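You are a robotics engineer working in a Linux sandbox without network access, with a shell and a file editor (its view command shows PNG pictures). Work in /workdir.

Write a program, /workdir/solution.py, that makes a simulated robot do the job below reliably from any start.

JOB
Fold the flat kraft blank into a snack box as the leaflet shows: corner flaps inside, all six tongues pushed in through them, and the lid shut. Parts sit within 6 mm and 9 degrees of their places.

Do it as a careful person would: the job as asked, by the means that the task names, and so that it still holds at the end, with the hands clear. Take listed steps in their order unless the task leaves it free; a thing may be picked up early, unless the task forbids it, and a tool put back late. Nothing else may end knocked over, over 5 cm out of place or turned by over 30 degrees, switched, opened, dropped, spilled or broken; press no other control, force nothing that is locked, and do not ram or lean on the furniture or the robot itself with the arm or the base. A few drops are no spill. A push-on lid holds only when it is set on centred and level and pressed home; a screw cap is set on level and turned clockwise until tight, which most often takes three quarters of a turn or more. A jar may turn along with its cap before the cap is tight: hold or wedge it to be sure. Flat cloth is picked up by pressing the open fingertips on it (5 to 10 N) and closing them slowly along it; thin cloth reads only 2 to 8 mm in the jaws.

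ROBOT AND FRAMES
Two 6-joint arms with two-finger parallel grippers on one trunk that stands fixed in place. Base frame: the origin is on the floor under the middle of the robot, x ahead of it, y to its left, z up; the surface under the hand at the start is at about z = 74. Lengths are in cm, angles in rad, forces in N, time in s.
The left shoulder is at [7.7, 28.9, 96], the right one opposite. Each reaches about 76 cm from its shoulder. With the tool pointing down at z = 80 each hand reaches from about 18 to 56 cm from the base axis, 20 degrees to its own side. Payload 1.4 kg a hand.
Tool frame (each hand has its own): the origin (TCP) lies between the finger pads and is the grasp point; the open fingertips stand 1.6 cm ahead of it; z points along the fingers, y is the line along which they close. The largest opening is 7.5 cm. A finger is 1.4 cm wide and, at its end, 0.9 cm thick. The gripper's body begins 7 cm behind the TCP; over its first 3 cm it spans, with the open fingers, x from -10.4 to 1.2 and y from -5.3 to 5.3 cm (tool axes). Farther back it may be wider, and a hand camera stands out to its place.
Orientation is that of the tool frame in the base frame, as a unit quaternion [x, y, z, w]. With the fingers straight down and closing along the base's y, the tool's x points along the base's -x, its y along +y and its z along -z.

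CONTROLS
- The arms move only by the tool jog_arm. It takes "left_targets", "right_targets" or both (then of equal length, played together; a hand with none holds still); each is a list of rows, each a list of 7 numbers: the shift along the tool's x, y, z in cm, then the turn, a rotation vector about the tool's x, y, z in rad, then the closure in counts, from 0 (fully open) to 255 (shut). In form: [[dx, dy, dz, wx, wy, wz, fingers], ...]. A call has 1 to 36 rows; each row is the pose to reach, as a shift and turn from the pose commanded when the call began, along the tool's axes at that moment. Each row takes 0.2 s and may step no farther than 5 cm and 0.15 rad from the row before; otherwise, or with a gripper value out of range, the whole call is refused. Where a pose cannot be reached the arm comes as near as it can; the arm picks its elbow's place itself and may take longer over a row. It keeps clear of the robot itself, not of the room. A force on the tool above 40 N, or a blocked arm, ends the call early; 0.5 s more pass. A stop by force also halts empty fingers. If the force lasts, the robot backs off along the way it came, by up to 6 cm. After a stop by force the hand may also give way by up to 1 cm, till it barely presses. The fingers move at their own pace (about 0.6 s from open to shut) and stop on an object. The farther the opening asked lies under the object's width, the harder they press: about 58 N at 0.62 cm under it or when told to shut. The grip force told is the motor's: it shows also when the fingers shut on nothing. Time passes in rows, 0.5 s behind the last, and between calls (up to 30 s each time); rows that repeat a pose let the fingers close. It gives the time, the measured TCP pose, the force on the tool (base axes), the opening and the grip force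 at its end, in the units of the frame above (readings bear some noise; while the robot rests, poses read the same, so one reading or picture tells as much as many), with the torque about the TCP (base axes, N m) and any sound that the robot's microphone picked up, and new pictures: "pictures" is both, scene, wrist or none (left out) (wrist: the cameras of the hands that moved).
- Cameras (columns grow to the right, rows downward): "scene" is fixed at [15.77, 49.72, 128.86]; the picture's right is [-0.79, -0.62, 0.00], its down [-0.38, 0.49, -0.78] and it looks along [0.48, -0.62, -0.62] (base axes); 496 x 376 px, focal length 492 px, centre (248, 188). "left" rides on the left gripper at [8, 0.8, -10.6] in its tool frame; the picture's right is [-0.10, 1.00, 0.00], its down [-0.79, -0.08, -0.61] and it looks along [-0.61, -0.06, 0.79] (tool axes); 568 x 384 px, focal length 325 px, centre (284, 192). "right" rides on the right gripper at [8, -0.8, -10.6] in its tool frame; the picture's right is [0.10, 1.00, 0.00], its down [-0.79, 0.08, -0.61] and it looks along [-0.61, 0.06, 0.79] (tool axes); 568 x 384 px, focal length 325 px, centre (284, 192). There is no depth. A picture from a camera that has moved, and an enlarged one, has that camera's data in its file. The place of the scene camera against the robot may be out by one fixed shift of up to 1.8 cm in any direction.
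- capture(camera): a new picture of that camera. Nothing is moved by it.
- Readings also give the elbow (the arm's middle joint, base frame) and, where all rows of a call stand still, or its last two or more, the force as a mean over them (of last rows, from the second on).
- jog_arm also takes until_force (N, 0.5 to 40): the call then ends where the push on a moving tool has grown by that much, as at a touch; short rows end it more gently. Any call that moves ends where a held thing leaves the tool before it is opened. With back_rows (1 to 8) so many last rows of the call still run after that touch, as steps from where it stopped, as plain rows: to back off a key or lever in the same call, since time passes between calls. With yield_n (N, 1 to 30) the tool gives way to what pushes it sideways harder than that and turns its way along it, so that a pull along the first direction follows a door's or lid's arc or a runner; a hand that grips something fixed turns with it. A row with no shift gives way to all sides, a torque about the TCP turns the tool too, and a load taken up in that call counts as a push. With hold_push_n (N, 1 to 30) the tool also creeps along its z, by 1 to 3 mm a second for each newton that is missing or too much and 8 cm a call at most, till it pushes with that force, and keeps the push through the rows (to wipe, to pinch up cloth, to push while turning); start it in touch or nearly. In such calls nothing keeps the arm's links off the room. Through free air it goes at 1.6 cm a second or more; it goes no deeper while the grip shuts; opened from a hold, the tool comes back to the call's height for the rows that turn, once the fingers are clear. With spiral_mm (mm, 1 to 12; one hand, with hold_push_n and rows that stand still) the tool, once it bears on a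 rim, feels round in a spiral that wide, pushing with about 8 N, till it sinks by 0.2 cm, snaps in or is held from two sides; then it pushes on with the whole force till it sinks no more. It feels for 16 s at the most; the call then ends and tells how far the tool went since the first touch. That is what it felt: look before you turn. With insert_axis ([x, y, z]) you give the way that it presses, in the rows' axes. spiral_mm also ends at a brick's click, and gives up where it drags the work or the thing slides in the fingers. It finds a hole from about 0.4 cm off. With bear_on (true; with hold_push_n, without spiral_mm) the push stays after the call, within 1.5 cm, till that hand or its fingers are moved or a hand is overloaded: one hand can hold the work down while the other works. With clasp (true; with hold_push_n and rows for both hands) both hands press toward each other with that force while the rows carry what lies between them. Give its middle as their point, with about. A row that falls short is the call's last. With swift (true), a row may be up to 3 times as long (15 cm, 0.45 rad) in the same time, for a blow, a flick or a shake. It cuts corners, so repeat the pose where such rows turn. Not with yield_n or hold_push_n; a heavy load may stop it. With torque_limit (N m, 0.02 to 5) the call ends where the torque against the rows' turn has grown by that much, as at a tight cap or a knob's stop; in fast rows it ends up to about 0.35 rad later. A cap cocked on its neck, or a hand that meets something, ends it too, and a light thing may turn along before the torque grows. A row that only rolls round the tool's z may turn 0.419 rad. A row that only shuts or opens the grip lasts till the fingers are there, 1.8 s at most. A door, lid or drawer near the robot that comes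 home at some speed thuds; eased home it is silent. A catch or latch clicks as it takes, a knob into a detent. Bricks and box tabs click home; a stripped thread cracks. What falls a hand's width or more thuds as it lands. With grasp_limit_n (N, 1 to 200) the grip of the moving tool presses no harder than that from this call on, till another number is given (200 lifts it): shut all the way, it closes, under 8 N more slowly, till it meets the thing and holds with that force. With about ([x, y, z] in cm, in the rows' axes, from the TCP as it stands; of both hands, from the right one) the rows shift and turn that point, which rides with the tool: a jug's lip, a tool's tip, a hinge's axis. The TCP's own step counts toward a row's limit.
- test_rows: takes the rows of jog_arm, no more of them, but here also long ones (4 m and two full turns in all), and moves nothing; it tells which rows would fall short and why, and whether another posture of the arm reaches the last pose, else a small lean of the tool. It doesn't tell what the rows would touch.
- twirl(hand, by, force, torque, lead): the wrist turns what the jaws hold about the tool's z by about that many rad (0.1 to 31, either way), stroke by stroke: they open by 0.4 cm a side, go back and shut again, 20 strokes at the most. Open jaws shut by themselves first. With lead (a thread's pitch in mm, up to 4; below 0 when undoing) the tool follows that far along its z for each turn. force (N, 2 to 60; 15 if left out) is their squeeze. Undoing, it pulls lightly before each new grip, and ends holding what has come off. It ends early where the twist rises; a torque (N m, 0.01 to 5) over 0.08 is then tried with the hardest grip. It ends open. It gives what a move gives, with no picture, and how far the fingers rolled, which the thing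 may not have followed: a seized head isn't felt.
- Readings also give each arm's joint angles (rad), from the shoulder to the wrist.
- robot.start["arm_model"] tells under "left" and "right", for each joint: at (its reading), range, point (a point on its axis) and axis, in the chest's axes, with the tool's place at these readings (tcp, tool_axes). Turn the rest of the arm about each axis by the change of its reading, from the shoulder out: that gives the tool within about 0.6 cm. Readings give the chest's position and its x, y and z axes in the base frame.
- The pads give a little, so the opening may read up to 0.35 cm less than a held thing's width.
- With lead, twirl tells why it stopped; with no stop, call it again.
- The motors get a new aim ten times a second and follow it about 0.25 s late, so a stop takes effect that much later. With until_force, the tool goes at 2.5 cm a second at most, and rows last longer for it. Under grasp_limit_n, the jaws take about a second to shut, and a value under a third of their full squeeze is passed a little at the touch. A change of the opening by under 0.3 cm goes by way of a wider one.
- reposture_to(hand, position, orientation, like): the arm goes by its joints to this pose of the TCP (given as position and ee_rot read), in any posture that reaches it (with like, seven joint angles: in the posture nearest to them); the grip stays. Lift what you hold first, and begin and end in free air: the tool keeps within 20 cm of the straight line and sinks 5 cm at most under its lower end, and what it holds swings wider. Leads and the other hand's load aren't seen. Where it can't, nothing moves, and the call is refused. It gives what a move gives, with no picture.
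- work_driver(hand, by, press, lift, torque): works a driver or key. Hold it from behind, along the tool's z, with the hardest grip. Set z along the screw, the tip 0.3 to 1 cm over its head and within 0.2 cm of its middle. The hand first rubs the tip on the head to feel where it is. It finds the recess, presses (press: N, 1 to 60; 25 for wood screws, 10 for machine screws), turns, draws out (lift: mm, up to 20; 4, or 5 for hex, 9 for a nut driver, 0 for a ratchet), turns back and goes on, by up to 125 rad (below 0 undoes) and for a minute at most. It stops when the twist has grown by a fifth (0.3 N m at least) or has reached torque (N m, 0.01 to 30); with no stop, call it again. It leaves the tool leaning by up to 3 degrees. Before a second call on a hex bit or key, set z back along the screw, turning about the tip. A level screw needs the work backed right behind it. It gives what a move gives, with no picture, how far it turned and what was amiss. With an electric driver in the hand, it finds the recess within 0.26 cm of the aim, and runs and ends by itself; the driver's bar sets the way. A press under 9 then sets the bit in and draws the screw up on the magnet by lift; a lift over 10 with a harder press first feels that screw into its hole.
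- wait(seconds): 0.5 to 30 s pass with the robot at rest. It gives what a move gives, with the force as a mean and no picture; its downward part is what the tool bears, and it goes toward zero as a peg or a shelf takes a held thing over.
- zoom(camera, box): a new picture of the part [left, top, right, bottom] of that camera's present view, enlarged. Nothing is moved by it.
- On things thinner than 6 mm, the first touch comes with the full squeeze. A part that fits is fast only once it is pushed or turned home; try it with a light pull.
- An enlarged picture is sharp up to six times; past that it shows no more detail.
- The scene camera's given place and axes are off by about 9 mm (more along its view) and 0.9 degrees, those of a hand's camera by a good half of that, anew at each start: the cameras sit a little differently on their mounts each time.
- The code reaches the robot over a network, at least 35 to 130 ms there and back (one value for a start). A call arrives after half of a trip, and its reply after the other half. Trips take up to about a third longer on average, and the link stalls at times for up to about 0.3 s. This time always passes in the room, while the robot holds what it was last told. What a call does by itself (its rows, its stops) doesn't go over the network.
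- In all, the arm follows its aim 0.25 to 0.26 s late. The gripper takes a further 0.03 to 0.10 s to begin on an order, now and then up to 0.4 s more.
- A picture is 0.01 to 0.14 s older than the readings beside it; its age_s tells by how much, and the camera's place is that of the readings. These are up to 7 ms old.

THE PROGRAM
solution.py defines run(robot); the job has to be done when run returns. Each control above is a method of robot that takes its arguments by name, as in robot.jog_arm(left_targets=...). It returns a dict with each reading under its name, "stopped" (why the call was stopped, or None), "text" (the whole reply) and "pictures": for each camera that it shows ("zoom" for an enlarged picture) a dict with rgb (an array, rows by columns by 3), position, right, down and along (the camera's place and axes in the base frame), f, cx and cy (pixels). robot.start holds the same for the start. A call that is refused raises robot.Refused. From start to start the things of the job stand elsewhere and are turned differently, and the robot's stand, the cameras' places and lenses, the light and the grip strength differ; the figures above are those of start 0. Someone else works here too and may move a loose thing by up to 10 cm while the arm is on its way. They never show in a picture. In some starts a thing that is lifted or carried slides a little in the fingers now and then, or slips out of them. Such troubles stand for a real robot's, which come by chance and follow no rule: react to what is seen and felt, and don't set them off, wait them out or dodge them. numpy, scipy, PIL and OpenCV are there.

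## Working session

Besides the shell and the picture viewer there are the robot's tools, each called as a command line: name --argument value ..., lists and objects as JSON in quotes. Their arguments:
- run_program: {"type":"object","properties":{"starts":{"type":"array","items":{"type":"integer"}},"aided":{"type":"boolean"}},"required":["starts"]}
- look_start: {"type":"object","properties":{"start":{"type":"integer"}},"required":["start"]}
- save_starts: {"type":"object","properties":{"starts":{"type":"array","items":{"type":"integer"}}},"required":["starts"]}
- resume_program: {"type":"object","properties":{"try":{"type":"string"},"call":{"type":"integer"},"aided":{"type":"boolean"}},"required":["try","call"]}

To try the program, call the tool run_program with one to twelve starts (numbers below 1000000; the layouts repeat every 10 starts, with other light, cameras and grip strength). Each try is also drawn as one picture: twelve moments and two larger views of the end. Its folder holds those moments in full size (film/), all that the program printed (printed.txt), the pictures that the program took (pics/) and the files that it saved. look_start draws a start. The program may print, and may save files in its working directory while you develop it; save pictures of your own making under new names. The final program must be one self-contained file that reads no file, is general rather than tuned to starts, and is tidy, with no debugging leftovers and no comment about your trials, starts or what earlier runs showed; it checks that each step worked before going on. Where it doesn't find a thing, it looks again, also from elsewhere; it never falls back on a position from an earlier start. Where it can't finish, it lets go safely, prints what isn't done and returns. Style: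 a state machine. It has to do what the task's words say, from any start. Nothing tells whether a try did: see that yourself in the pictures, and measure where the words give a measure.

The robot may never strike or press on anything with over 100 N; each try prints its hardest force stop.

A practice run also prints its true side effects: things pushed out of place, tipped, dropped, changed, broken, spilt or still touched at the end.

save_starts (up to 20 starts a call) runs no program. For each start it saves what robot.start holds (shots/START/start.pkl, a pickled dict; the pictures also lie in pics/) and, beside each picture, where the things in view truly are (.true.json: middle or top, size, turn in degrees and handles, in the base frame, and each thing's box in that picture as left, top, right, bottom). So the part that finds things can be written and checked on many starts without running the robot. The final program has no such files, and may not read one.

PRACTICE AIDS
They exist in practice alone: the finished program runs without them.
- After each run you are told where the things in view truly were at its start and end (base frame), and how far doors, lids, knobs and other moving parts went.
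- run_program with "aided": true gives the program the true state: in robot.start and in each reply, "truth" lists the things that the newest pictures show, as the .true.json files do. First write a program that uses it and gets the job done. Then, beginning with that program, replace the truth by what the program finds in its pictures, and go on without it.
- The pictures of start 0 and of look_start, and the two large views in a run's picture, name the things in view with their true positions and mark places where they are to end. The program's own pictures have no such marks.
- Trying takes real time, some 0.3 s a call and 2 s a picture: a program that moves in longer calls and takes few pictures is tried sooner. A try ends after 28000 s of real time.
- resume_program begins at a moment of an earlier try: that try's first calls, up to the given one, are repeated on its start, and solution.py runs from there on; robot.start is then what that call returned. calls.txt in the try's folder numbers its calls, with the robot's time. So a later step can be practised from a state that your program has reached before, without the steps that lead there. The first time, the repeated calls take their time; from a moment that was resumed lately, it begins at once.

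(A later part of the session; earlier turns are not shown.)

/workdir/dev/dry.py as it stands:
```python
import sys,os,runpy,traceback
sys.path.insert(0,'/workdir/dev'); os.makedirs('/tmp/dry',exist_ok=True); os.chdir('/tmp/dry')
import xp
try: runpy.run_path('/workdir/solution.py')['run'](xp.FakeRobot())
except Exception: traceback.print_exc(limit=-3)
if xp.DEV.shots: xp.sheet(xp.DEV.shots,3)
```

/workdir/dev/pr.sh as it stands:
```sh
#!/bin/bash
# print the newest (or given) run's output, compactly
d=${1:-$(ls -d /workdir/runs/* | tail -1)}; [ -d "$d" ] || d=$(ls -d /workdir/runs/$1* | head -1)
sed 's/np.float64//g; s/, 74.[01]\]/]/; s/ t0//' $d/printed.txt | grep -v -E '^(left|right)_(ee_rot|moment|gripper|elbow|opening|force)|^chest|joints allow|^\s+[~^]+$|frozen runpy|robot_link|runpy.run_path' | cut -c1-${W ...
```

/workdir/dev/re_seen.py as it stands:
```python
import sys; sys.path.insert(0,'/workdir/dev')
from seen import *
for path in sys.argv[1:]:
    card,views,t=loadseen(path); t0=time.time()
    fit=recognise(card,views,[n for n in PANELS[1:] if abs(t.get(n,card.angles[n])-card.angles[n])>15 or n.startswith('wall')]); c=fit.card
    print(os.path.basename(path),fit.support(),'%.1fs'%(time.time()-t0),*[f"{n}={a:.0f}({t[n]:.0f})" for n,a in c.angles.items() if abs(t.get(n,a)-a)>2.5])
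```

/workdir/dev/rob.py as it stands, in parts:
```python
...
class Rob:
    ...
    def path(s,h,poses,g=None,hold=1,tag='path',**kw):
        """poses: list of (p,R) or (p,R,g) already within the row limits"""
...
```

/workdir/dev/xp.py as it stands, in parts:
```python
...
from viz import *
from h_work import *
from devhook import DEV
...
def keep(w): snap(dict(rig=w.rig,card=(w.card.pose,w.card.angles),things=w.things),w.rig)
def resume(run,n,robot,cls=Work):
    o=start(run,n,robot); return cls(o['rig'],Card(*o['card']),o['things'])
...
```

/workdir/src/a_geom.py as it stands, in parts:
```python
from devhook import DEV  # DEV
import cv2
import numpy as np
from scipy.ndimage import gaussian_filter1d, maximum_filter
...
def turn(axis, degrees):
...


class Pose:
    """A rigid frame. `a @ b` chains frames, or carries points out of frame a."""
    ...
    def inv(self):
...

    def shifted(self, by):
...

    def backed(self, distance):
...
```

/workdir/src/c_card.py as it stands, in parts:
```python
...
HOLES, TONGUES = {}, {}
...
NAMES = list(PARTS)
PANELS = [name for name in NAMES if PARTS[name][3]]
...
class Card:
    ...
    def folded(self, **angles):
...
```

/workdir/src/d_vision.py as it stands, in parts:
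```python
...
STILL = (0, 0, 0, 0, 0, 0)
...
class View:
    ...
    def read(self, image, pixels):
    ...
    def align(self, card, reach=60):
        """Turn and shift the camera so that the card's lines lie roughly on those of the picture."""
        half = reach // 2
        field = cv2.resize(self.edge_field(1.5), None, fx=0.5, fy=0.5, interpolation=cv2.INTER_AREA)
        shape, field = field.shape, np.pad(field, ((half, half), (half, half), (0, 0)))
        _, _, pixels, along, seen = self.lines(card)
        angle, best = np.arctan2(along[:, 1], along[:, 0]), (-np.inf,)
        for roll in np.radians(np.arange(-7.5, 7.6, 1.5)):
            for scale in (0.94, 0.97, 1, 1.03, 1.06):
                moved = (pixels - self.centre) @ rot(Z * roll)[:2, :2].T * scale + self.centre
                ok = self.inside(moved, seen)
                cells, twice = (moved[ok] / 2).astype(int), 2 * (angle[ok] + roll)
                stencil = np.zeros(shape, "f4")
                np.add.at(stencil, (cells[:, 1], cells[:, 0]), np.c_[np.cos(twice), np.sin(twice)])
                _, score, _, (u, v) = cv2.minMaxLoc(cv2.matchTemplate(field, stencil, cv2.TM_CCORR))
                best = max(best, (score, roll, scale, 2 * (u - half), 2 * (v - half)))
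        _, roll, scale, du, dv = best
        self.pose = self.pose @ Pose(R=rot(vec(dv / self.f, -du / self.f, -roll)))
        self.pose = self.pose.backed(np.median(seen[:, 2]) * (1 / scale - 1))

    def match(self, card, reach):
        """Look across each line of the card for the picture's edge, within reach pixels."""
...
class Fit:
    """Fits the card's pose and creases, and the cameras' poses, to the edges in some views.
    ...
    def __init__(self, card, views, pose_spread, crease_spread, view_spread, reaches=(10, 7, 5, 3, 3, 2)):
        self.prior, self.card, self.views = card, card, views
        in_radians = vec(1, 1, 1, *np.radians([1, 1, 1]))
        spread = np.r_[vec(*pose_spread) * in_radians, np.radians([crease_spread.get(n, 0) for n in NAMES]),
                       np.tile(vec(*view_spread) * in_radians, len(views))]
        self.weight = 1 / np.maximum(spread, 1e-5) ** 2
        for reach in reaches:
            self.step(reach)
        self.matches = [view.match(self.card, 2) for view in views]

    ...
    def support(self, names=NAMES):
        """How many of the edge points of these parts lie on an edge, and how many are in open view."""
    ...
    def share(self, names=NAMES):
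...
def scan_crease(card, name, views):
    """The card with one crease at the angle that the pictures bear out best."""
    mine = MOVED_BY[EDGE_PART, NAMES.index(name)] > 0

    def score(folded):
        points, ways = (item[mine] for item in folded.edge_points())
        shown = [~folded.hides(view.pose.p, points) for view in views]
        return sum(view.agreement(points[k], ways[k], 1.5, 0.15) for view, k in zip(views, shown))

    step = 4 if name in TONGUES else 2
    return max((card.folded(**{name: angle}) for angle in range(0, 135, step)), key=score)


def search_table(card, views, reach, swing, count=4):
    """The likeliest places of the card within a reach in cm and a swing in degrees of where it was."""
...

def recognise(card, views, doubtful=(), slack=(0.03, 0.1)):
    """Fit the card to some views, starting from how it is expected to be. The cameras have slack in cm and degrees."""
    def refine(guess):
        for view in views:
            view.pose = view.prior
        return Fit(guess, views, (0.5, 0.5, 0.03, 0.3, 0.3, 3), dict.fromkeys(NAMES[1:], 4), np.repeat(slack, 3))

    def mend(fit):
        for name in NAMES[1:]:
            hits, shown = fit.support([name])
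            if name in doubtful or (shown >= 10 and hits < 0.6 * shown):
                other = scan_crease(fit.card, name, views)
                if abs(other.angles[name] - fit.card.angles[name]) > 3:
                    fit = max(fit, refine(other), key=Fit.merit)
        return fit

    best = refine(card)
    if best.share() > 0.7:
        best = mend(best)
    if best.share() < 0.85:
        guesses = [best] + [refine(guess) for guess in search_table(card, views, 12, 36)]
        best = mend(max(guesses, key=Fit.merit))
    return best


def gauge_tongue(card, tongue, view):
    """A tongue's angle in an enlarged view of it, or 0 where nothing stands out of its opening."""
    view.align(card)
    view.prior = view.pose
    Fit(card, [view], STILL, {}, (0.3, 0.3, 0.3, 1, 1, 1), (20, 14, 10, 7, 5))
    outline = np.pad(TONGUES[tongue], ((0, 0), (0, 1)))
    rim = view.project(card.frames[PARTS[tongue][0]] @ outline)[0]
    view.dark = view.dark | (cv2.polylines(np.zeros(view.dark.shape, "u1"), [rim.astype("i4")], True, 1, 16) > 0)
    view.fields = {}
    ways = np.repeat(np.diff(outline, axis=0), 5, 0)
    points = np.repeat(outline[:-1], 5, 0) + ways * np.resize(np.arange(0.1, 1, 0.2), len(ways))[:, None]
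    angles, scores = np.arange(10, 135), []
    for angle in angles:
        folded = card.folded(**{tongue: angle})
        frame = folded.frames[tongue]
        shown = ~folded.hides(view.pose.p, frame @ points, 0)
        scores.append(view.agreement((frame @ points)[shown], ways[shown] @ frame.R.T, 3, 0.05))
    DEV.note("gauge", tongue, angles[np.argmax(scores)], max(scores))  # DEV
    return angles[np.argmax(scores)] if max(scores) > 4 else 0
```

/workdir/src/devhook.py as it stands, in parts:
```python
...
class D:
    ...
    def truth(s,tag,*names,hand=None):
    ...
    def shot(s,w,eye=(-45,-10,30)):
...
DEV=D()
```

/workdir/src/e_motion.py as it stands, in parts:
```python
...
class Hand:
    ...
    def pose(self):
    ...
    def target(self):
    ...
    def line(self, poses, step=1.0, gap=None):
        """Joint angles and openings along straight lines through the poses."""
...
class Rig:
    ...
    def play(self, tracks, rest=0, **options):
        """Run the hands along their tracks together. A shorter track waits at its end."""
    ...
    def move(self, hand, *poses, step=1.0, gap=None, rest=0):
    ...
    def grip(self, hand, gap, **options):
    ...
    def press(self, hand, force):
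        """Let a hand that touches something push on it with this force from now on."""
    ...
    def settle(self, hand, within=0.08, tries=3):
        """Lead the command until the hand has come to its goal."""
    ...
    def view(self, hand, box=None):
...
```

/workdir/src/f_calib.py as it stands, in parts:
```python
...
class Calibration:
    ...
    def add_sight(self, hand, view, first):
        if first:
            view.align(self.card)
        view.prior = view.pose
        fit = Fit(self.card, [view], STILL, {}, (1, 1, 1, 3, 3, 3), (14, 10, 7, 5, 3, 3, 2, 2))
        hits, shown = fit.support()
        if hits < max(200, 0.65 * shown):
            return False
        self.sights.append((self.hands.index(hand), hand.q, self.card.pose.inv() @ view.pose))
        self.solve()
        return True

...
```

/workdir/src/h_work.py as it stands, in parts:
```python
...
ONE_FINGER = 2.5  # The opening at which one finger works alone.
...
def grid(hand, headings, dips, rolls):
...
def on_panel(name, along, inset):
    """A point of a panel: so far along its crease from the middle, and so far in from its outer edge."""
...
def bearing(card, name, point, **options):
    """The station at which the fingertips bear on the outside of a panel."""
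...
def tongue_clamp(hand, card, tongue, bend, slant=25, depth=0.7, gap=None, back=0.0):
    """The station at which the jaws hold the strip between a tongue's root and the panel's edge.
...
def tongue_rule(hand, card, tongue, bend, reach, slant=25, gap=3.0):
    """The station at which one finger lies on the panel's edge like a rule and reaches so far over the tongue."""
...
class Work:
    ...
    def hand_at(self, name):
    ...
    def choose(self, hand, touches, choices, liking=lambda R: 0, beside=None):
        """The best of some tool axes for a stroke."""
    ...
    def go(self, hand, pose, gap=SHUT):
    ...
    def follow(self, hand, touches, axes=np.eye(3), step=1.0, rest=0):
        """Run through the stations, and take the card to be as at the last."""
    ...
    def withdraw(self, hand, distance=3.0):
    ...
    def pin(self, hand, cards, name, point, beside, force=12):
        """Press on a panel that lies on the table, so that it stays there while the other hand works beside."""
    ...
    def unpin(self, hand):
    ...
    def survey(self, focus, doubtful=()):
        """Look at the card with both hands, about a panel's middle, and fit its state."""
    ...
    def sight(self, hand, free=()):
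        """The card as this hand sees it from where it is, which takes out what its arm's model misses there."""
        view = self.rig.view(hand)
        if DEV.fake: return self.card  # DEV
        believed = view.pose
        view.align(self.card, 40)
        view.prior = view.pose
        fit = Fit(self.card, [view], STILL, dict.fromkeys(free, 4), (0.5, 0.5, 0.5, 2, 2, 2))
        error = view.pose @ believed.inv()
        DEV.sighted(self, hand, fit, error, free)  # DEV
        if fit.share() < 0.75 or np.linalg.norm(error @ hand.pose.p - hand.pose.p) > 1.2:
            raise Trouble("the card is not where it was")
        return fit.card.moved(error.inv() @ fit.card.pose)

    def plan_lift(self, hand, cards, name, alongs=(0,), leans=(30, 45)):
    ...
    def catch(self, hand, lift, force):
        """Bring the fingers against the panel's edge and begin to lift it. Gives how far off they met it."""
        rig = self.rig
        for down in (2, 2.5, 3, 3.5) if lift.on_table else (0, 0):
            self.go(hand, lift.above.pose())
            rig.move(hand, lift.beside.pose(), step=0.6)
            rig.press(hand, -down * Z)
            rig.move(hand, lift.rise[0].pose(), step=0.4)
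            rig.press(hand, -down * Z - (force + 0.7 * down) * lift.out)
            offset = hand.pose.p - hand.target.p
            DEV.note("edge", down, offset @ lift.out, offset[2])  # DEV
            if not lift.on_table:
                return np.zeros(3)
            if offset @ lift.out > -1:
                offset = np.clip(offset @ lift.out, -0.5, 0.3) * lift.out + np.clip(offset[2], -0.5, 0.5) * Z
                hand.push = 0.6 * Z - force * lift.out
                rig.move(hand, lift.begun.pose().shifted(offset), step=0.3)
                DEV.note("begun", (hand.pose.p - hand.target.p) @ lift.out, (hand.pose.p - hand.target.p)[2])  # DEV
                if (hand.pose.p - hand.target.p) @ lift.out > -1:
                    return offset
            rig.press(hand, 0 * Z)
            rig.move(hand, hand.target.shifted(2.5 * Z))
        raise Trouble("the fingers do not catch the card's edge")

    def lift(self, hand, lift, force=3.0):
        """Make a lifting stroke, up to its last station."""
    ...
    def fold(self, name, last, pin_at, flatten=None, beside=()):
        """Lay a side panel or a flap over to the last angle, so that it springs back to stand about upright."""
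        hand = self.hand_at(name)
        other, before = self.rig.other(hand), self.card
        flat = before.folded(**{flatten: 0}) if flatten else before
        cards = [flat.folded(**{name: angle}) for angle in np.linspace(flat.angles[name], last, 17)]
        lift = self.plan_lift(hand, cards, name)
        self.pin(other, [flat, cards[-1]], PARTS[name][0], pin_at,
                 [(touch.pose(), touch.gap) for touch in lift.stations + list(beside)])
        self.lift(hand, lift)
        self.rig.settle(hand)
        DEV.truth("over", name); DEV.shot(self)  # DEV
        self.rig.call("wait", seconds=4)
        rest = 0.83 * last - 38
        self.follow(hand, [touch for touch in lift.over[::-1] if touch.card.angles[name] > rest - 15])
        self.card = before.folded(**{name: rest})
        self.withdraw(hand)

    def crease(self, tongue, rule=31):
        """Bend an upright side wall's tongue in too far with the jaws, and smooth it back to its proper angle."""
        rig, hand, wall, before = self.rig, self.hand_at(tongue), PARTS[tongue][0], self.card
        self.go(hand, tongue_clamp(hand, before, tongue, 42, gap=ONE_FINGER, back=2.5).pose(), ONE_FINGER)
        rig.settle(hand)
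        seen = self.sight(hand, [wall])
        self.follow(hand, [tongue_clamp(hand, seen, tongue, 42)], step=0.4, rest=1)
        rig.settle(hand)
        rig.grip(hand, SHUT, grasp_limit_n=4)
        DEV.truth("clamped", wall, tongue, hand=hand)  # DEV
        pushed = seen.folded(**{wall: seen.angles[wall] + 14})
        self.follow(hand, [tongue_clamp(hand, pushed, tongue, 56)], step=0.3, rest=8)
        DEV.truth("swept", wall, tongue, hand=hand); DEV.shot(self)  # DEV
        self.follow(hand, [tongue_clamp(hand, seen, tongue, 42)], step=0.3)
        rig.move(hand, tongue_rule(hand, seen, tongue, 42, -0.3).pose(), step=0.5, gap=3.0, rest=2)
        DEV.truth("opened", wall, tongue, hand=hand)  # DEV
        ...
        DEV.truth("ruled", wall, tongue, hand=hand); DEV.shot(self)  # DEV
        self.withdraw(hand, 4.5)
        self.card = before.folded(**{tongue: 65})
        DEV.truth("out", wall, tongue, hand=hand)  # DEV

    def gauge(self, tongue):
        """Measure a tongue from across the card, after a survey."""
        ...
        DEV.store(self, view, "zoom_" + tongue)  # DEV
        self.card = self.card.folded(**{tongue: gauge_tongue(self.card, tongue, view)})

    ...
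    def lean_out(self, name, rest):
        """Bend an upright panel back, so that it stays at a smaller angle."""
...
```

```bash
cd /workdir; for r in 039 040 041 042 043; do echo == $r; W=150 dev/pr.sh $r | tail -13; done
```

```text
== 039
  locate [41.17  0.96 74.02] [-0.01  0.01 96.04] (119, 167) {'front': 89.9, 'wallL': 18.3, 'frontflapL': 85.9, 'wallR': 90.1, 'frontflapR': 91.0, 'fro
SNAP 039_start7 call 301 
0 front=90.3 frontflapR=90.2 wallR=90.4 fronttongueR=78.9 box=[41.8, 0.6] 95.0 t1 [ 3.09 -2.69 -0.63] [11.94 -4.3  -0.09]
0.25 front=90.1 frontflapR=90.2 wallR=90.4 fronttongueR=77.4 box=[41.8, 0.6] 95.0 [ 3.17 -2.96 -0.65] [11.85 -4.3   0.1 ]
0.5 front=90.1 frontflapR=90.2 wallR=90.4 fronttongueR=76.9 box=[41.8, 0.6] 95.0 [ 3.31 -2.78  0.07] [11.75 -4.33  0.4 ]
0.75 front=90.0 frontflapR=90.2 wallR=90.2 fronttongueR=75.6 box=[41.8, 0.6] 95.0 [ 2.35 -2.16  0.74] [11.63 -4.35  0.65]
1 front=90.0 frontflapR=90.1 wallR=90.4 fronttongueR=75.8 box=[41.8, 0.6] 95.0 [ 2.14 -1.63  0.93] [11.58 -4.3   0.96]
1.25 front=90.0 frontflapR=90.3 wallR=90.4 fronttongueR=75.8 box=[41.8, 0.6] 95.0 [ 2.68 -2.62  0.68] [11.52 -4.25  1.07]
1.5 front=90.0 frontflapR=90.5 wallR=90.4 fronttongueR=75.7 box=[41.8, 0.6] 95.0 [ 2.93 -3.78  0.59] [11.53 -4.27  1.14]
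1.8 front=90.0 frontflapR=91.3 wallR=90.4 fronttongueR=76.1 box=[41.9, 0.6] 95.0 [ 3.24 -5.18  0.39] [11.53 -4.27  1.21]
2.1 front=90.0 frontflapR=92.2 wallR=90.4 fronttongueR=76.2 box=[41.9, 0.6] 95.0 [ 3.76 -6.77 -0.16] [11.52 -4.25  1.26]
front=90.0 frontflapR=90.2 wallR=90.4 fronttongueR=42.4 box=[41.9, 0.6] 95.0
SNAP 039_start7 call 323 
== 040
1.0 front=90.0 frontflapR=90.1 wallR=89.2 fronttongueR=23.7 backtongueR=66.8 box=[42.0, 0.3] 94.0 [ 2.02 -0.07  4.01] [11.37  3.95  1.13]
-1.5 front=90.0 frontflapR=90.1 wallR=89.2 fronttongueR=23.7 backtongueR=34.1 box=[42.0, 0.3] 94.0 [ 3.66 -0.24  4.32] [11.4   3.99 -1.24]
(array([inf]), array([inf]))
Traceback (most recent call last):
  File "solution.py", line 27, in run
    poke(-3.9,0,4.5,(0,.6,1.2,-1.5),.7)
  File "solution.py", line 21, in poke
    w.go(L,st(-2).pose(A),G); rig.settle(L); E=error(w,L); d0=L.pose.p-E@L.pose.p; shot(w)
  File "/workdir/src/h_work.py", line 51, in go
    way = find_way(self.room(hand), hand.goal, hand.joints_for(pose), max(gap, hand.gap), self.card)
  File "/workdir/src/e_motion.py", line 48, in joints_for
    raise Trouble(f"the {self.name} hand cannot reach {pose.p.round(1)}")
e_motion.Trouble: the left hand cannot reach [44.1 10.3 81.5]
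== 041
['stopped', 'text', 'time_s', 'chest position', 'chest axes', 'truth', 'pictures']
   choose left (-75, 75, 60) -0.3 -1.1
   choose right (-30, 45, -60) 0.2 0.1
-0.3 front=88.0 frontflapR=90.1 wallR=89.2 fronttongueR=23.7 backtongueR=-0.0 box=[41.9, 0.2] 94.0 [-0.16  0.64  1.31]
0 front=88.0 frontflapR=90.1 wallR=89.2 fronttongueR=23.7 backtongueR=-0.0 box=[41.9, 0.2] 94.0 [-0.05  0.68  0.97]
0.5 front=88.0 frontflapR=90.1 wallR=89.2 fronttongueR=23.7 backtongueR=-0.0 box=[41.9, 0.2] 94.0 [0.06 1.32 0.89]
1 front=88.0 frontflapR=89.6 wallR=88.9 fronttongueR=23.5 backtongueR=-0.0 box=[41.9, 0.2] 94.0 [0.38 1.75 1.09]
1.5 front=51.1 frontflapR=89.0 wallR=67.5 fronttongueR=23.6 backtongueR=-0.0 box=[41.9, 0.2] 94.0 [-0.06  0.58  0.84]
2 front=51.1 frontflapR=89.0 wallR=67.5 fronttongueR=23.5 backtongueR=-0.0 box=[41.9, 0.2] 94.0 [-0.28  0.79  1.02]
2.5 front=51.1 frontflapR=89.0 wallR=67.5 fronttongueR=23.5 backtongueR=-0.0 box=[41.9, 0.2] 94.0 [0.48 0.36 0.26]
3 front=51.0 frontflapR=89.0 wallR=64.5 fronttongueR=23.5 backtongueR=-0.0 box=[41.9, 0.2] 94.0 [-1.05  0.95  1.63]
4 front=51.0 frontflapR=89.0 wallR=57.0 fronttongueR=23.5 backtongueR=-0.0 box=[41.9, 0.2] 94.0 [-0.62  0.34  1.37]
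front=51.0 frontflapR=89.0 wallR=57.0 fronttongueR=23.5 backtongueR=-0.0 box=[41.9, 0.2] 94.0 [ 0.32 -0.58 -0.15]
== 042
    w.park(h); w.pin(o,pin,B); w.go(h,beside[0].pose(I3)); w.follow(h,beside[1:2],I3,rest=1)
  File "/workdir/src/h_work.py", line 58, in follow
    self.rig.move(hand, *[touch.pose(axes) for touch in touches], step=step, rest=rest)
  File "/workdir/src/e_motion.py", line 135, in move
    return self.play({hand: hand.line(poses, step, gap)}, rest)
  File "/workdir/src/e_motion.py", line 131, in play
    raise Trouble(f"a move ended early: {reply['stopped'] or reply['text']}")
e_motion.Trouble: a move ended early: time_s: 365.8
left_position: [31.86, 11.58, 78.74]
left_joint angles: [0.593, 0.396, 0.0, 2.161, 0.405, 1.691, 0.7]
left hand out of reach, approached as far as the arm can: row 1 (row 1: the arm would meet the other arm; short by 0.8 cm and 0.0 rad)
right_position: [34.04, -0.31, 75.84]
right_joint angles: [0.764, 0.698, 0.0, 1.806, 0.375, 1.569, 0.473]
== 043
   back wallR=102.2 fronttongueR=12.7 frontflapR=91.4 box=[42.2, 1.1] 94.0 [11.73 -3.99  0.92]
   out wallR=100.4 fronttongueR=12.7 frontflapR=89.4 box=[42.2, 1.1] 94.0 [11.7  -3.89 -1.47]
poke backtongueR (array([-0.01]), array([-0.04]))
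  sight (237, 250) [-0.13 -0.03 -0.07] [-0.07  0.05  0.32] {'wallR': (99.6)}
   100 wallR=103.6 backtongueR=-0.0 frontflapR=89.4 box=[42.2, 1.1] 94.0 [11.67  3.99  0.18]
   120 wallR=127.0 backtongueR=3.0 frontflapR=89.4 box=[42.2, 1.1] 94.0 [11.62  3.97  0.67]
   140 wallR=151.5 backtongueR=6.7 frontflapR=89.4 box=[42.2, 1.1] 94.0 [11.89  3.88  1.03]
   152 wallR=167.6 backtongueR=4.7 frontflapR=89.4 box=[42.2, 1.1] 94.0 [12.18  3.93  1.3 ]
   152 wallR=172.0 backtongueR=15.4 frontflapR=89.4 box=[42.2, 1.1] 94.0 [12.25  3.88  1.94]
   back wallR=103.2 backtongueR=3.4 frontflapR=89.4 box=[42.2, 1.1] 94.0 [11.62  3.88  0.89]
   out wallR=102.8 backtongueR=3.4 frontflapR=89.4 box=[42.2, 1.1] 94.0 [11.72  3.8  -1.52]
  locate [41.44  1.7  74.03] [-0.   -0.   94.56] (714, 751) {'wallL': 24.3, 'frontflapL': 86.5, 'wallR': 103.0, 'frontflapR': 89.9, 'backflapR': 84.0}
SNAP 043_start7 call 351 
```

```bash
cd /workdir; cat dev/des.py | cut -c1-250; python3 - <<'E'
p='src/d_vision.py'; s=open(p).read()
a=s.index('def recognise('); b=s.index('def gauge_tongue(')
s=s[:a]+'''def mend(fit, refine, doubtful, others=()):
    """Try other angles for the doubtful creases, and for those of the others that the pictures do not bear out."""
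    for name in NAMES[1:]:
        hits, shown = fit.support([name])
        if name in doubtful or (name in others and shown >= 10 and hits < 0.6 * shown):
            other = scan_crease(fit.card, name, fit.views)
            if abs(other.angles[name] - fit.card.angles[name]) > 2:
                fit = max(fit, refine(other), key=Fit.merit)
    return fit


def recognise(card, views, doubtful=(), slack=(0.03, 0.1)):
    """Fit the card to some views, starting from how it is expected to be. The cameras have slack in cm and degrees."""
    def refine(guess):
        return Fit(guess, views, (0.5, 0.5, 0.03, 0.3, 0.3, 3), dict.fromkeys(PANELS[1:], 4), np.repeat(slack, 3))

    best = refine(card)
    if best.share() > 0.6:
        best = mend(best, refine, doubtful, PANELS)
    if best.share() < 0.85:
        guesses = [best] + [refine(guess) for guess in search_table(card, views, 12, 36)]
        best = mend(max(guesses, key=Fit.merit), refine, doubtful, PANELS)
    return best


'''+s[b:]
s=s.replace('''        self.prior, self.card, self.views = card, card, views
''','''        self.prior, self.card, self.views = card, card, [copy(view) for view in views]
''').replace('''        self.matches = [view.match(self.card, 2) for view in views]''','''        self.matches = [view.match(self.card, 2) for view in self.views]''')
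s=s.replace('''        self.pose = self.pose.backed(np.median(seen[:, 2]) * (1 / scale - 1))''','''        self.pose = self.prior = self.pose.backed(np.median(seen[:, 2]) * (1 / scale - 1))''')
s=s.replace('''    view.prior = view.pose
    Fit(card, [view], STILL, {}, (0.3, 0.3, 0.3, 1, 1, 1), (20, 14, 10, 7, 5))
''','''    view = Fit(card, [view], STILL, {}, (0.3, 0.3, 0.3, 1, 1, 1), (20, 14, 10, 7, 5)).views[0]
''')
s=s.replace('''    step = 4 if name in TONGUES else 2
    return max((card.folded(**{name: angle}) for angle in range(0, 135, step)), key=score)''','''    return max((card.folded(**{name: angle}) for angle in range(0, 135, 2)), key=score)''')
open(p,'w').write(s)
p='src/a_geom.py'; s=open(p).read()
s=s.replace('import cv2\n','from copy import copy\n\nimport cv2\n'); open(p,'w').write(s)
p='src/f_calib.py'; s=open(p).read()
s=s.replace('''        view.prior = view.pose
''','').replace('self.card.pose.inv() @ view.pose))','self.card.pose.inv() @ fit.views[0].pose))'); open(p,'w').write(s)
p='src/h_work.py'; s=open(p).read()
s=s.replace('''        view.prior = view.pose
        fit = Fit(self.card, [view], STILL, dict.fromkeys(free, 4), (0.5, 0.5, 0.5, 2, 2, 2))
        error = view.pose @ believed.inv()
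''','''
        def refine(guess):
            return Fit(guess, [view], STILL, dict.fromkeys(free, 4), (0.5, 0.5, 0.5, 2, 2, 2))

        fit = mend(refine(self.card), refine, free)
        error = fit.views[0].pose @ believed.inv()
''')
s=s.replace('''        if fit.share() < 0.75 or np.linalg''','''        if min(fit.share(), fit.share(free or NAMES)) < 0.7 or np.linalg''')
s=s.replace('for down in (2, 2.5, 3, 3.5) if lift.on_table else (0, 0):','for down in (3, 4, 5, 4, 5) if lift.on_table else (0,):').replace('0.7 * down','0.35 * down')
s=s.replace('''        self.card = before.folded(**{name: rest})
        self.withdraw(hand)

    def crease''','''        self.card = before.folded(**{name: rest})
        if flatten:
            self.card = self.card.folded(**{flatten: min(before.angles[flatten], 9)})
        self.withdraw(hand)

    def crease''')
s=s.replace('''        self.withdraw(hand, 4.5)
        self.card = before.folded(**{tongue: 65})''','''        rig.grip(hand, 5.0)
        self.withdraw(hand, 4.5)
        self.card = before.folded(**{tongue: 65, wall: seen.angles[wall] - 2})''')
s=s.replace("def crease(self, tongue, rule=31)","def crease(self, tongue, rule=32)")
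open(p,'w').write(s)
E
python3 dev/re_seen.py runs/050_start7/seen_*.pkl
```

```text
import sys; sys.path.insert(0,'/workdir/dev')
from xp import *
M=np.diag([1.,-1,1])
def held(s,az,el,roll):
    R=turn(Z,az)@turn(Y,el-90)@DOWN@turn(Z,roll)
    return R if s>0 else M@R@M
def aer(s,R):
    R=R if s>0 else M@R@M; z=R[:,2]; az=np.degrees(np.arctan2(z[1],z[0])); el=np.degrees(np.arcsin(-z[2])); r=held(1,az,el,0).T@R
    return tuple(int(round(v)) for v in (az,el,np.degrees(np.arctan2(r[1,0],r[0,0]))))
def grid(s,azs,els,rolls): return np.array([held(s,a,e,r) for a in azs for e in els for r in rolls])
H={1:FakeHand('left'),-1:FakeHand('right')}; SUF={1:'R',-1:'L'}
def setup(x,y,**a): return Card(Pose((x,y,74.03),turn(Z,90)),AS_CUT|a)
def room(s,things,other=None,gap=0):
    if other is None: return Room(H[s],things)
    return Room(H[s],things,H[-s],[(H[-s].model.joints_for(o),gap) for o in (other if isinstance(other,list) else [other])])
def top(s,rm,st,ch,n=5,liking=lambda R:0):
    c,w=stroke_cost(rm,st,ch,liking); o=np.argsort(c)[:n]
    return ' '.join(f'{aer(s,ch[i])}:{c[i]:.1f}/{w[i]:.1f}' for i in o if np.isfinite(c[i]))
seen_143.pkl (1412, 1429) 2.3s
seen_170.pkl (1405, 1446) 1.5s
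seen_194.pkl (1378, 1420) 1.6s
seen_233.pkl (1365, 1414) 1.5s
seen_301.pkl (1185, 1237) 1.4s backtongueR=65(43)
seen_374.pkl (1113, 1185) 1.7s fronttongueL=65(54) backtongueL=65(22) wallR=58(63) backflapR=88(84) backtongueR=46(43)
```

```bash
cd /workdir; python3 - <<'E'
p='src/h_work.py'; s=open(p).read()
a=s.index('    def crease(self'); b=s.index('    def gauge(self')
s=s[:a]+'''    def crease(self, tongue, rule=32):
        """Bend an upright side wall's tongue in too far with the jaws, and smooth it back to its proper angle."""
        rig, hand, wall, before = self.rig, self.hand_at(tongue), PARTS[tongue][0], self.card
        entry = np.clip(before.angles[wall] - 34, 28, 42)
        self.go(hand, tongue_clamp(hand, before, tongue, entry, gap=ONE_FINGER, back=2.5).pose(), ONE_FINGER)
        rig.settle(hand)
        seen = self.sight(hand, [wall])
        pushed, upright = seen.folded(**{wall: 93}), seen.folded(**{wall: 79})
        self.follow(hand, [tongue_clamp(hand, seen, tongue, entry)], step=0.4, rest=1)
        rig.settle(hand)
        rig.grip(hand, SHUT, grasp_limit_n=4)
        self.follow(hand, [tongue_clamp(hand, pushed, tongue, 57)], step=0.3, rest=8)
        DEV.truth("swept", wall, tongue, hand=hand)  # DEV
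        self.follow(hand, [tongue_clamp(hand, upright, tongue, 42)], step=0.3)
        rig.move(hand, tongue_rule(hand, upright, tongue, 42, -0.3).pose(), step=0.5, gap=3.0, rest=2)
        self.follow(hand, [tongue_rule(hand, upright, tongue, rule, reach) for reach in (-0.3, 1.7)], step=0.4, rest=5)
        DEV.truth("ruled", wall, tongue, hand=hand)  # DEV
        rig.grip(hand, 5.0)
        self.withdraw(hand, 4.5)
        self.card = before.folded(**{tongue: 65, wall: 76})

'''+s[b:]
s=s.replace("gauge_tongue(self.card, tongue, view)})","gauge_tongue(self.card, tongue, view) - 1.5})")
open(p,'w').write(s)
E
cat > src/i_job.py <<'E'
from h_work import *  # DEV

# ---------------------------------------------------------------- the job

# The floor's and the front wall's angles as a push on the front wall's edge rolls both up.
ROLLING = np.array([(0, 8), (8, 13), (20, 20), (32, 24), (45, 28), (62, 33), (76, 39), (90, 45), (90, 60), (90, 75), (90, 90)])


class Job(Work):
    """The state machine. The card, as last seen, tells which state comes next."""

    def __init__(self, rig, card, things):
        super().__init__(rig, card, things)
        self.goal = Pose((46, 0, TABLE + 0.03), turn(Z, 90))

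    def next_state(self):
        angles = self.card.angles
        if min(angles["floor"], angles["front"]) < 80 or max(angles["wallL"], angles["wallR"]) < 84:
            return self.next_while_open()
        for side in SIDES:
            if angles["wall" + side] < 86:
                return self.shut_wall, side
        return None, None

    def next_while_open(self):
        angles = self.card.angles
        for flap in ("frontflapL", "frontflapR", "backflapL", "backflapR"):
            if angles[flap] < 76:
                return self.raise_corner_flap, flap
        for side in "RL":
            if angles["wall" + side] < 45 or angles["wall" + side] > 67 or self.loose_tongues(side):
                return self.prepare_wall, side
        return self.roll_up, None

    def loose_tongues(self, side):
        return [name for name in ("fronttongue" + side, "backtongue" + side) if abs(self.card.angles[name] - 65) > 6.5]

    def raise_corner_flap(self, flap):
        parent, point, way, _ = PARTS[flap]
        self.fold(flap, 152, (-2 * way[0], point[1]), parent)
        self.unpin(self.rig.other(self.hand_at(flap)))
        self.survey("floor", [flap, parent])

    def prepare_wall(self, side):
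        wall, hand, pin_at = "wall" + side, self.hand_at(side), (-2.5 * SIDES[side], 0)
        tongues, other = self.loose_tongues(side), self.rig.other(hand)
        clamps = [tongue_clamp(hand, self.card.folded(**{wall: angle}), end + side, bend)
                  for end in ("fronttongue", "backtongue") for angle, bend in ((93, 57), (80, 26))]
        if self.card.angles[wall] < 45:
            self.fold(wall, 138, pin_at, beside=clamps)
        else:
            self.pin(other, [self.card], "floor", pin_at, [(touch.pose(), ONE_FINGER) for touch in clamps])
        for tongue in tongues:
            self.crease(tongue)
        self.lean_out(wall, 60)
        self.unpin(other)
        self.survey(wall, [wall])
        for tongue in tongues:
            self.gauge(tongue)

    def roll_up(self, _):
        rig, card = self.rig, self.card
        roller, holder, side = rig.right, rig.left, "R"
        cards = [card.folded(floor=floor, front=front)
                 for floor, front in np.maximum(ROLLING, (card.angles["floor"], card.angles["front"]))]
        lift = self.plan_lift(roller, cards, "front", (-3, -1.5, 0), (0, 15, 30))
        self.pin(holder, [card, cards[-1]], "back", (1, 11), [(touch.pose(), SHUT) for touch in lift.stations])
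        self.lift(roller, lift)
        DEV.truth("rolled", "floor", "front", "wallL", "wallR"); DEV.shot(self)  # DEV
        rig.press(roller, -7 * Z)
        DEV.truth("pressed", "floor", "front", "wallL", "wallR")  # DEV
        self.unpin(holder)
        self.push_wall(side)
        DEV.truth("door", "floor", "front", "wallL", "wallR", "frontflapR", "backflapR", "fronttongueR", "backtongueR"); DEV.shot(self)  # DEV
        rig.press(holder, 0 * Z)
        self.unpin(roller)
        self.withdraw(holder)
        self.survey("front", ["floor", "front", "wall" + side])

    def wall_stroke(self, side):
        wall, hand = "wall" + side, self.hand_at(side)
        stations = [bearing(self.card.folded(**{wall: angle}), wall, on_panel(wall, 0, 1.3))
                    for angle in np.linspace(self.card.angles[wall], 90, 4)]
        inward = stations[-1].normal
        axes = self.choose(hand, stations, grid(hand, range(-90, -14, 15), (20, 30, 40, 50), range(-120, 121, 30)),
                           lambda R: R[:, :, 2] @ inward)
        self.go(hand, stations[0].pose(axes).shifted(2 * stations[0].normal))
        return stations, axes

    def push_wall(self, side):
        hand = self.hand_at(side)
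        stations, axes = self.wall_stroke(side)
        self.follow(hand, stations, axes, 0.4, 1)
        DEV.truth("shut", "wall" + side, "frontflap" + side, "backflap" + side, hand=hand)  # DEV
        self.rig.press(hand, -2.5 * stations[-1].normal)

    def shut_wall(self, side):
        rig, hand = self.rig, self.hand_at(side)
        other, (stations, axes) = rig.other(hand), self.wall_stroke("L" if side == "R" else "R")
        self.follow(other, stations[-1:], axes, 0.5)
        stations, axes = self.wall_stroke(side)
        self.follow(hand, stations, axes, 0.4, 1)
        DEV.truth("shut", "wallL", "wallR", "frontflap" + side, "backflap" + side, hand=hand)  # DEV
        self.squeeze(-4 * stations[-1].normal * hand.model.side)
        DEV.truth("squeezed", "floor", "front", "wallL", "wallR", "frontflap" + side, "backflap" + side, hand=hand); DEV.shot(self)  # DEV
        self.squeeze(0 * Z)
        rig.play({each: each.line([each.target.backed(3)], 0.7) for each in rig.hands})
        self.survey("front", ["floor", "front", "wallL", "wallR"])

    def squeeze(self, force):
        """Let the left hand push with a force, and the right one against it."""
        for hand in self.rig.hands:
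            hand.push = force * hand.model.side
        self.rig.play({hand: [(hand.goal, hand.gap)] for hand in self.rig.hands}, 4)
E
sed -i 's/^from h_work import \*$/from i_job import */; s/cls=Work/cls=Job/' dev/xp.py
cat >> dev/xp.py <<'E'
def drive(w,stop=None,limit=12,troubles=2):
    import traceback
    for _ in range(limit):
        state,arg=w.next_state()
        if state is None or state.__name__==stop: break
        print('STATE',state.__name__,arg)
        try: state(arg)
        except Trouble as e:
            print('TROUBLE',str(e)[:300]); traceback.print_exc(limit=-2,file=sys.stdout); troubles-=1
            if troubles<0 or DEV.fake: break
            for h in w.rig.hands:
                w.rig.press(h,0*Z); w.rig.grip(h,max(h.gap,ONE_FINGER)); w.withdraw(h)
            w.survey('floor',PANELS)
        keep(w)
E
cat > solution.py <<'E'
import sys
sys.path.insert(0,'/workdir/dev')
from xp import *
def run(robot):
    w=resume('050_start7',233,robot); DEV.verbose=DEV.fake
    w.survey('floor',['frontflapL','frontflapR','backflapL','backflapR'])
    drive(w)
E
time python3 dev/dry.py | tail -32
```

```text
STATE prepare_wall R
   pick L (15, 69, 14) -1.1/-1.2
   choose R (-60, 65, -30) -0.2/-0.8
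   edge 0 0.0 0.0
   risen 0.0 0.0
   choose L (-90, 76, -91) -0.3/-1.3
   choose L (-65, 78, 0) -0.3/-4.8
   choose R (-65, 62, 0) -0.1/-3.2
SNAP dry call 290 
STATE prepare_wall L
   pick R (12, 69, 14) -1.1/-1.4
   choose L (-60, 55, 30) -0.2/-0.7
   edge 0 0.0 0.0
   risen 0.0 0.0
   choose R (-24, 57, -27) -0.3/-1.2
   choose L (-65, 78, 0) -0.3/-4.5
   choose R (-65, 62, 0) -0.1/-3.2
SNAP dry call 341 
STATE roll_up None
   pick R (-85, 50, 8) 5.8/1.8
   choose L (0, 55, 120) 3.0/0.9
   edge 0 0.0 0.0
   risen 0.0 0.0
   choose L (-75, 20, -60) -1.2/-0.9
TROUBLE the left hand finds no free way
Traceback (most recent call last):
  File "/workdir/src/i_job.py", line 87, in wall_stroke
    self.go(hand, stations[0].pose(axes).shifted(2 * stations[0].normal))
    ~~~~~~~^^^^^^^^^^^^^^^^^^^^^^^^^^^^^^^^^^^^^^^^^^^^^^^^^^^^^^^^^^^^^^
  File "/workdir/src/h_work.py", line 164, in go
    raise Trouble(f"the {hand.name} hand finds no free way")
e_motion.Trouble: the left hand finds no free way
real	2m46.158s
user	2m37.258s
sys	0m1.425s
```

```bash
cd /workdir; ls; ls src dev; wc -l src/*.py; cat solution.py
```

```text
dev
pics
runs
shots
solution.py
src
start0
dev:
__pycache__
an_cal.py
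an_err.py
an_tip.py
clear_data.pkl
clear_samples.pkl
clearlib.py
des.py
devkit.py
dry.py
exp_flap.py
exp_hook.py
exp_latch.py
exp_place.py
exp_side.py
fit0.py
fit_clear.py
fit_clear2.py
gen_clear.py
kin.py
model.py
mont.py
ops.py
pr.sh
re_seen.py
rob.py
seen.py
top.py
viz.py
xp.py

src:
__pycache__
a_geom.py
b_arm.py
c_card.py
d_vision.py
devhook.py
e_motion.py
f_calib.py
g_plan.py
h_work.py
i_job.py
   84 src/a_geom.py
  104 src/b_arm.py
  145 src/c_card.py
  247 src/d_vision.py
   39 src/devhook.py
  171 src/e_motion.py
   68 src/f_calib.py
  230 src/g_plan.py
  378 src/h_work.py
  114 src/i_job.py
 1580 total
import sys
sys.path.insert(0,'/workdir/dev')
from xp import *
def run(robot):
    w=resume('050_start7',233,robot); DEV.verbose=DEV.fake
    w.survey('floor',['frontflapL','frontflapR','backflapL','backflapR'])
    drive(w)
```

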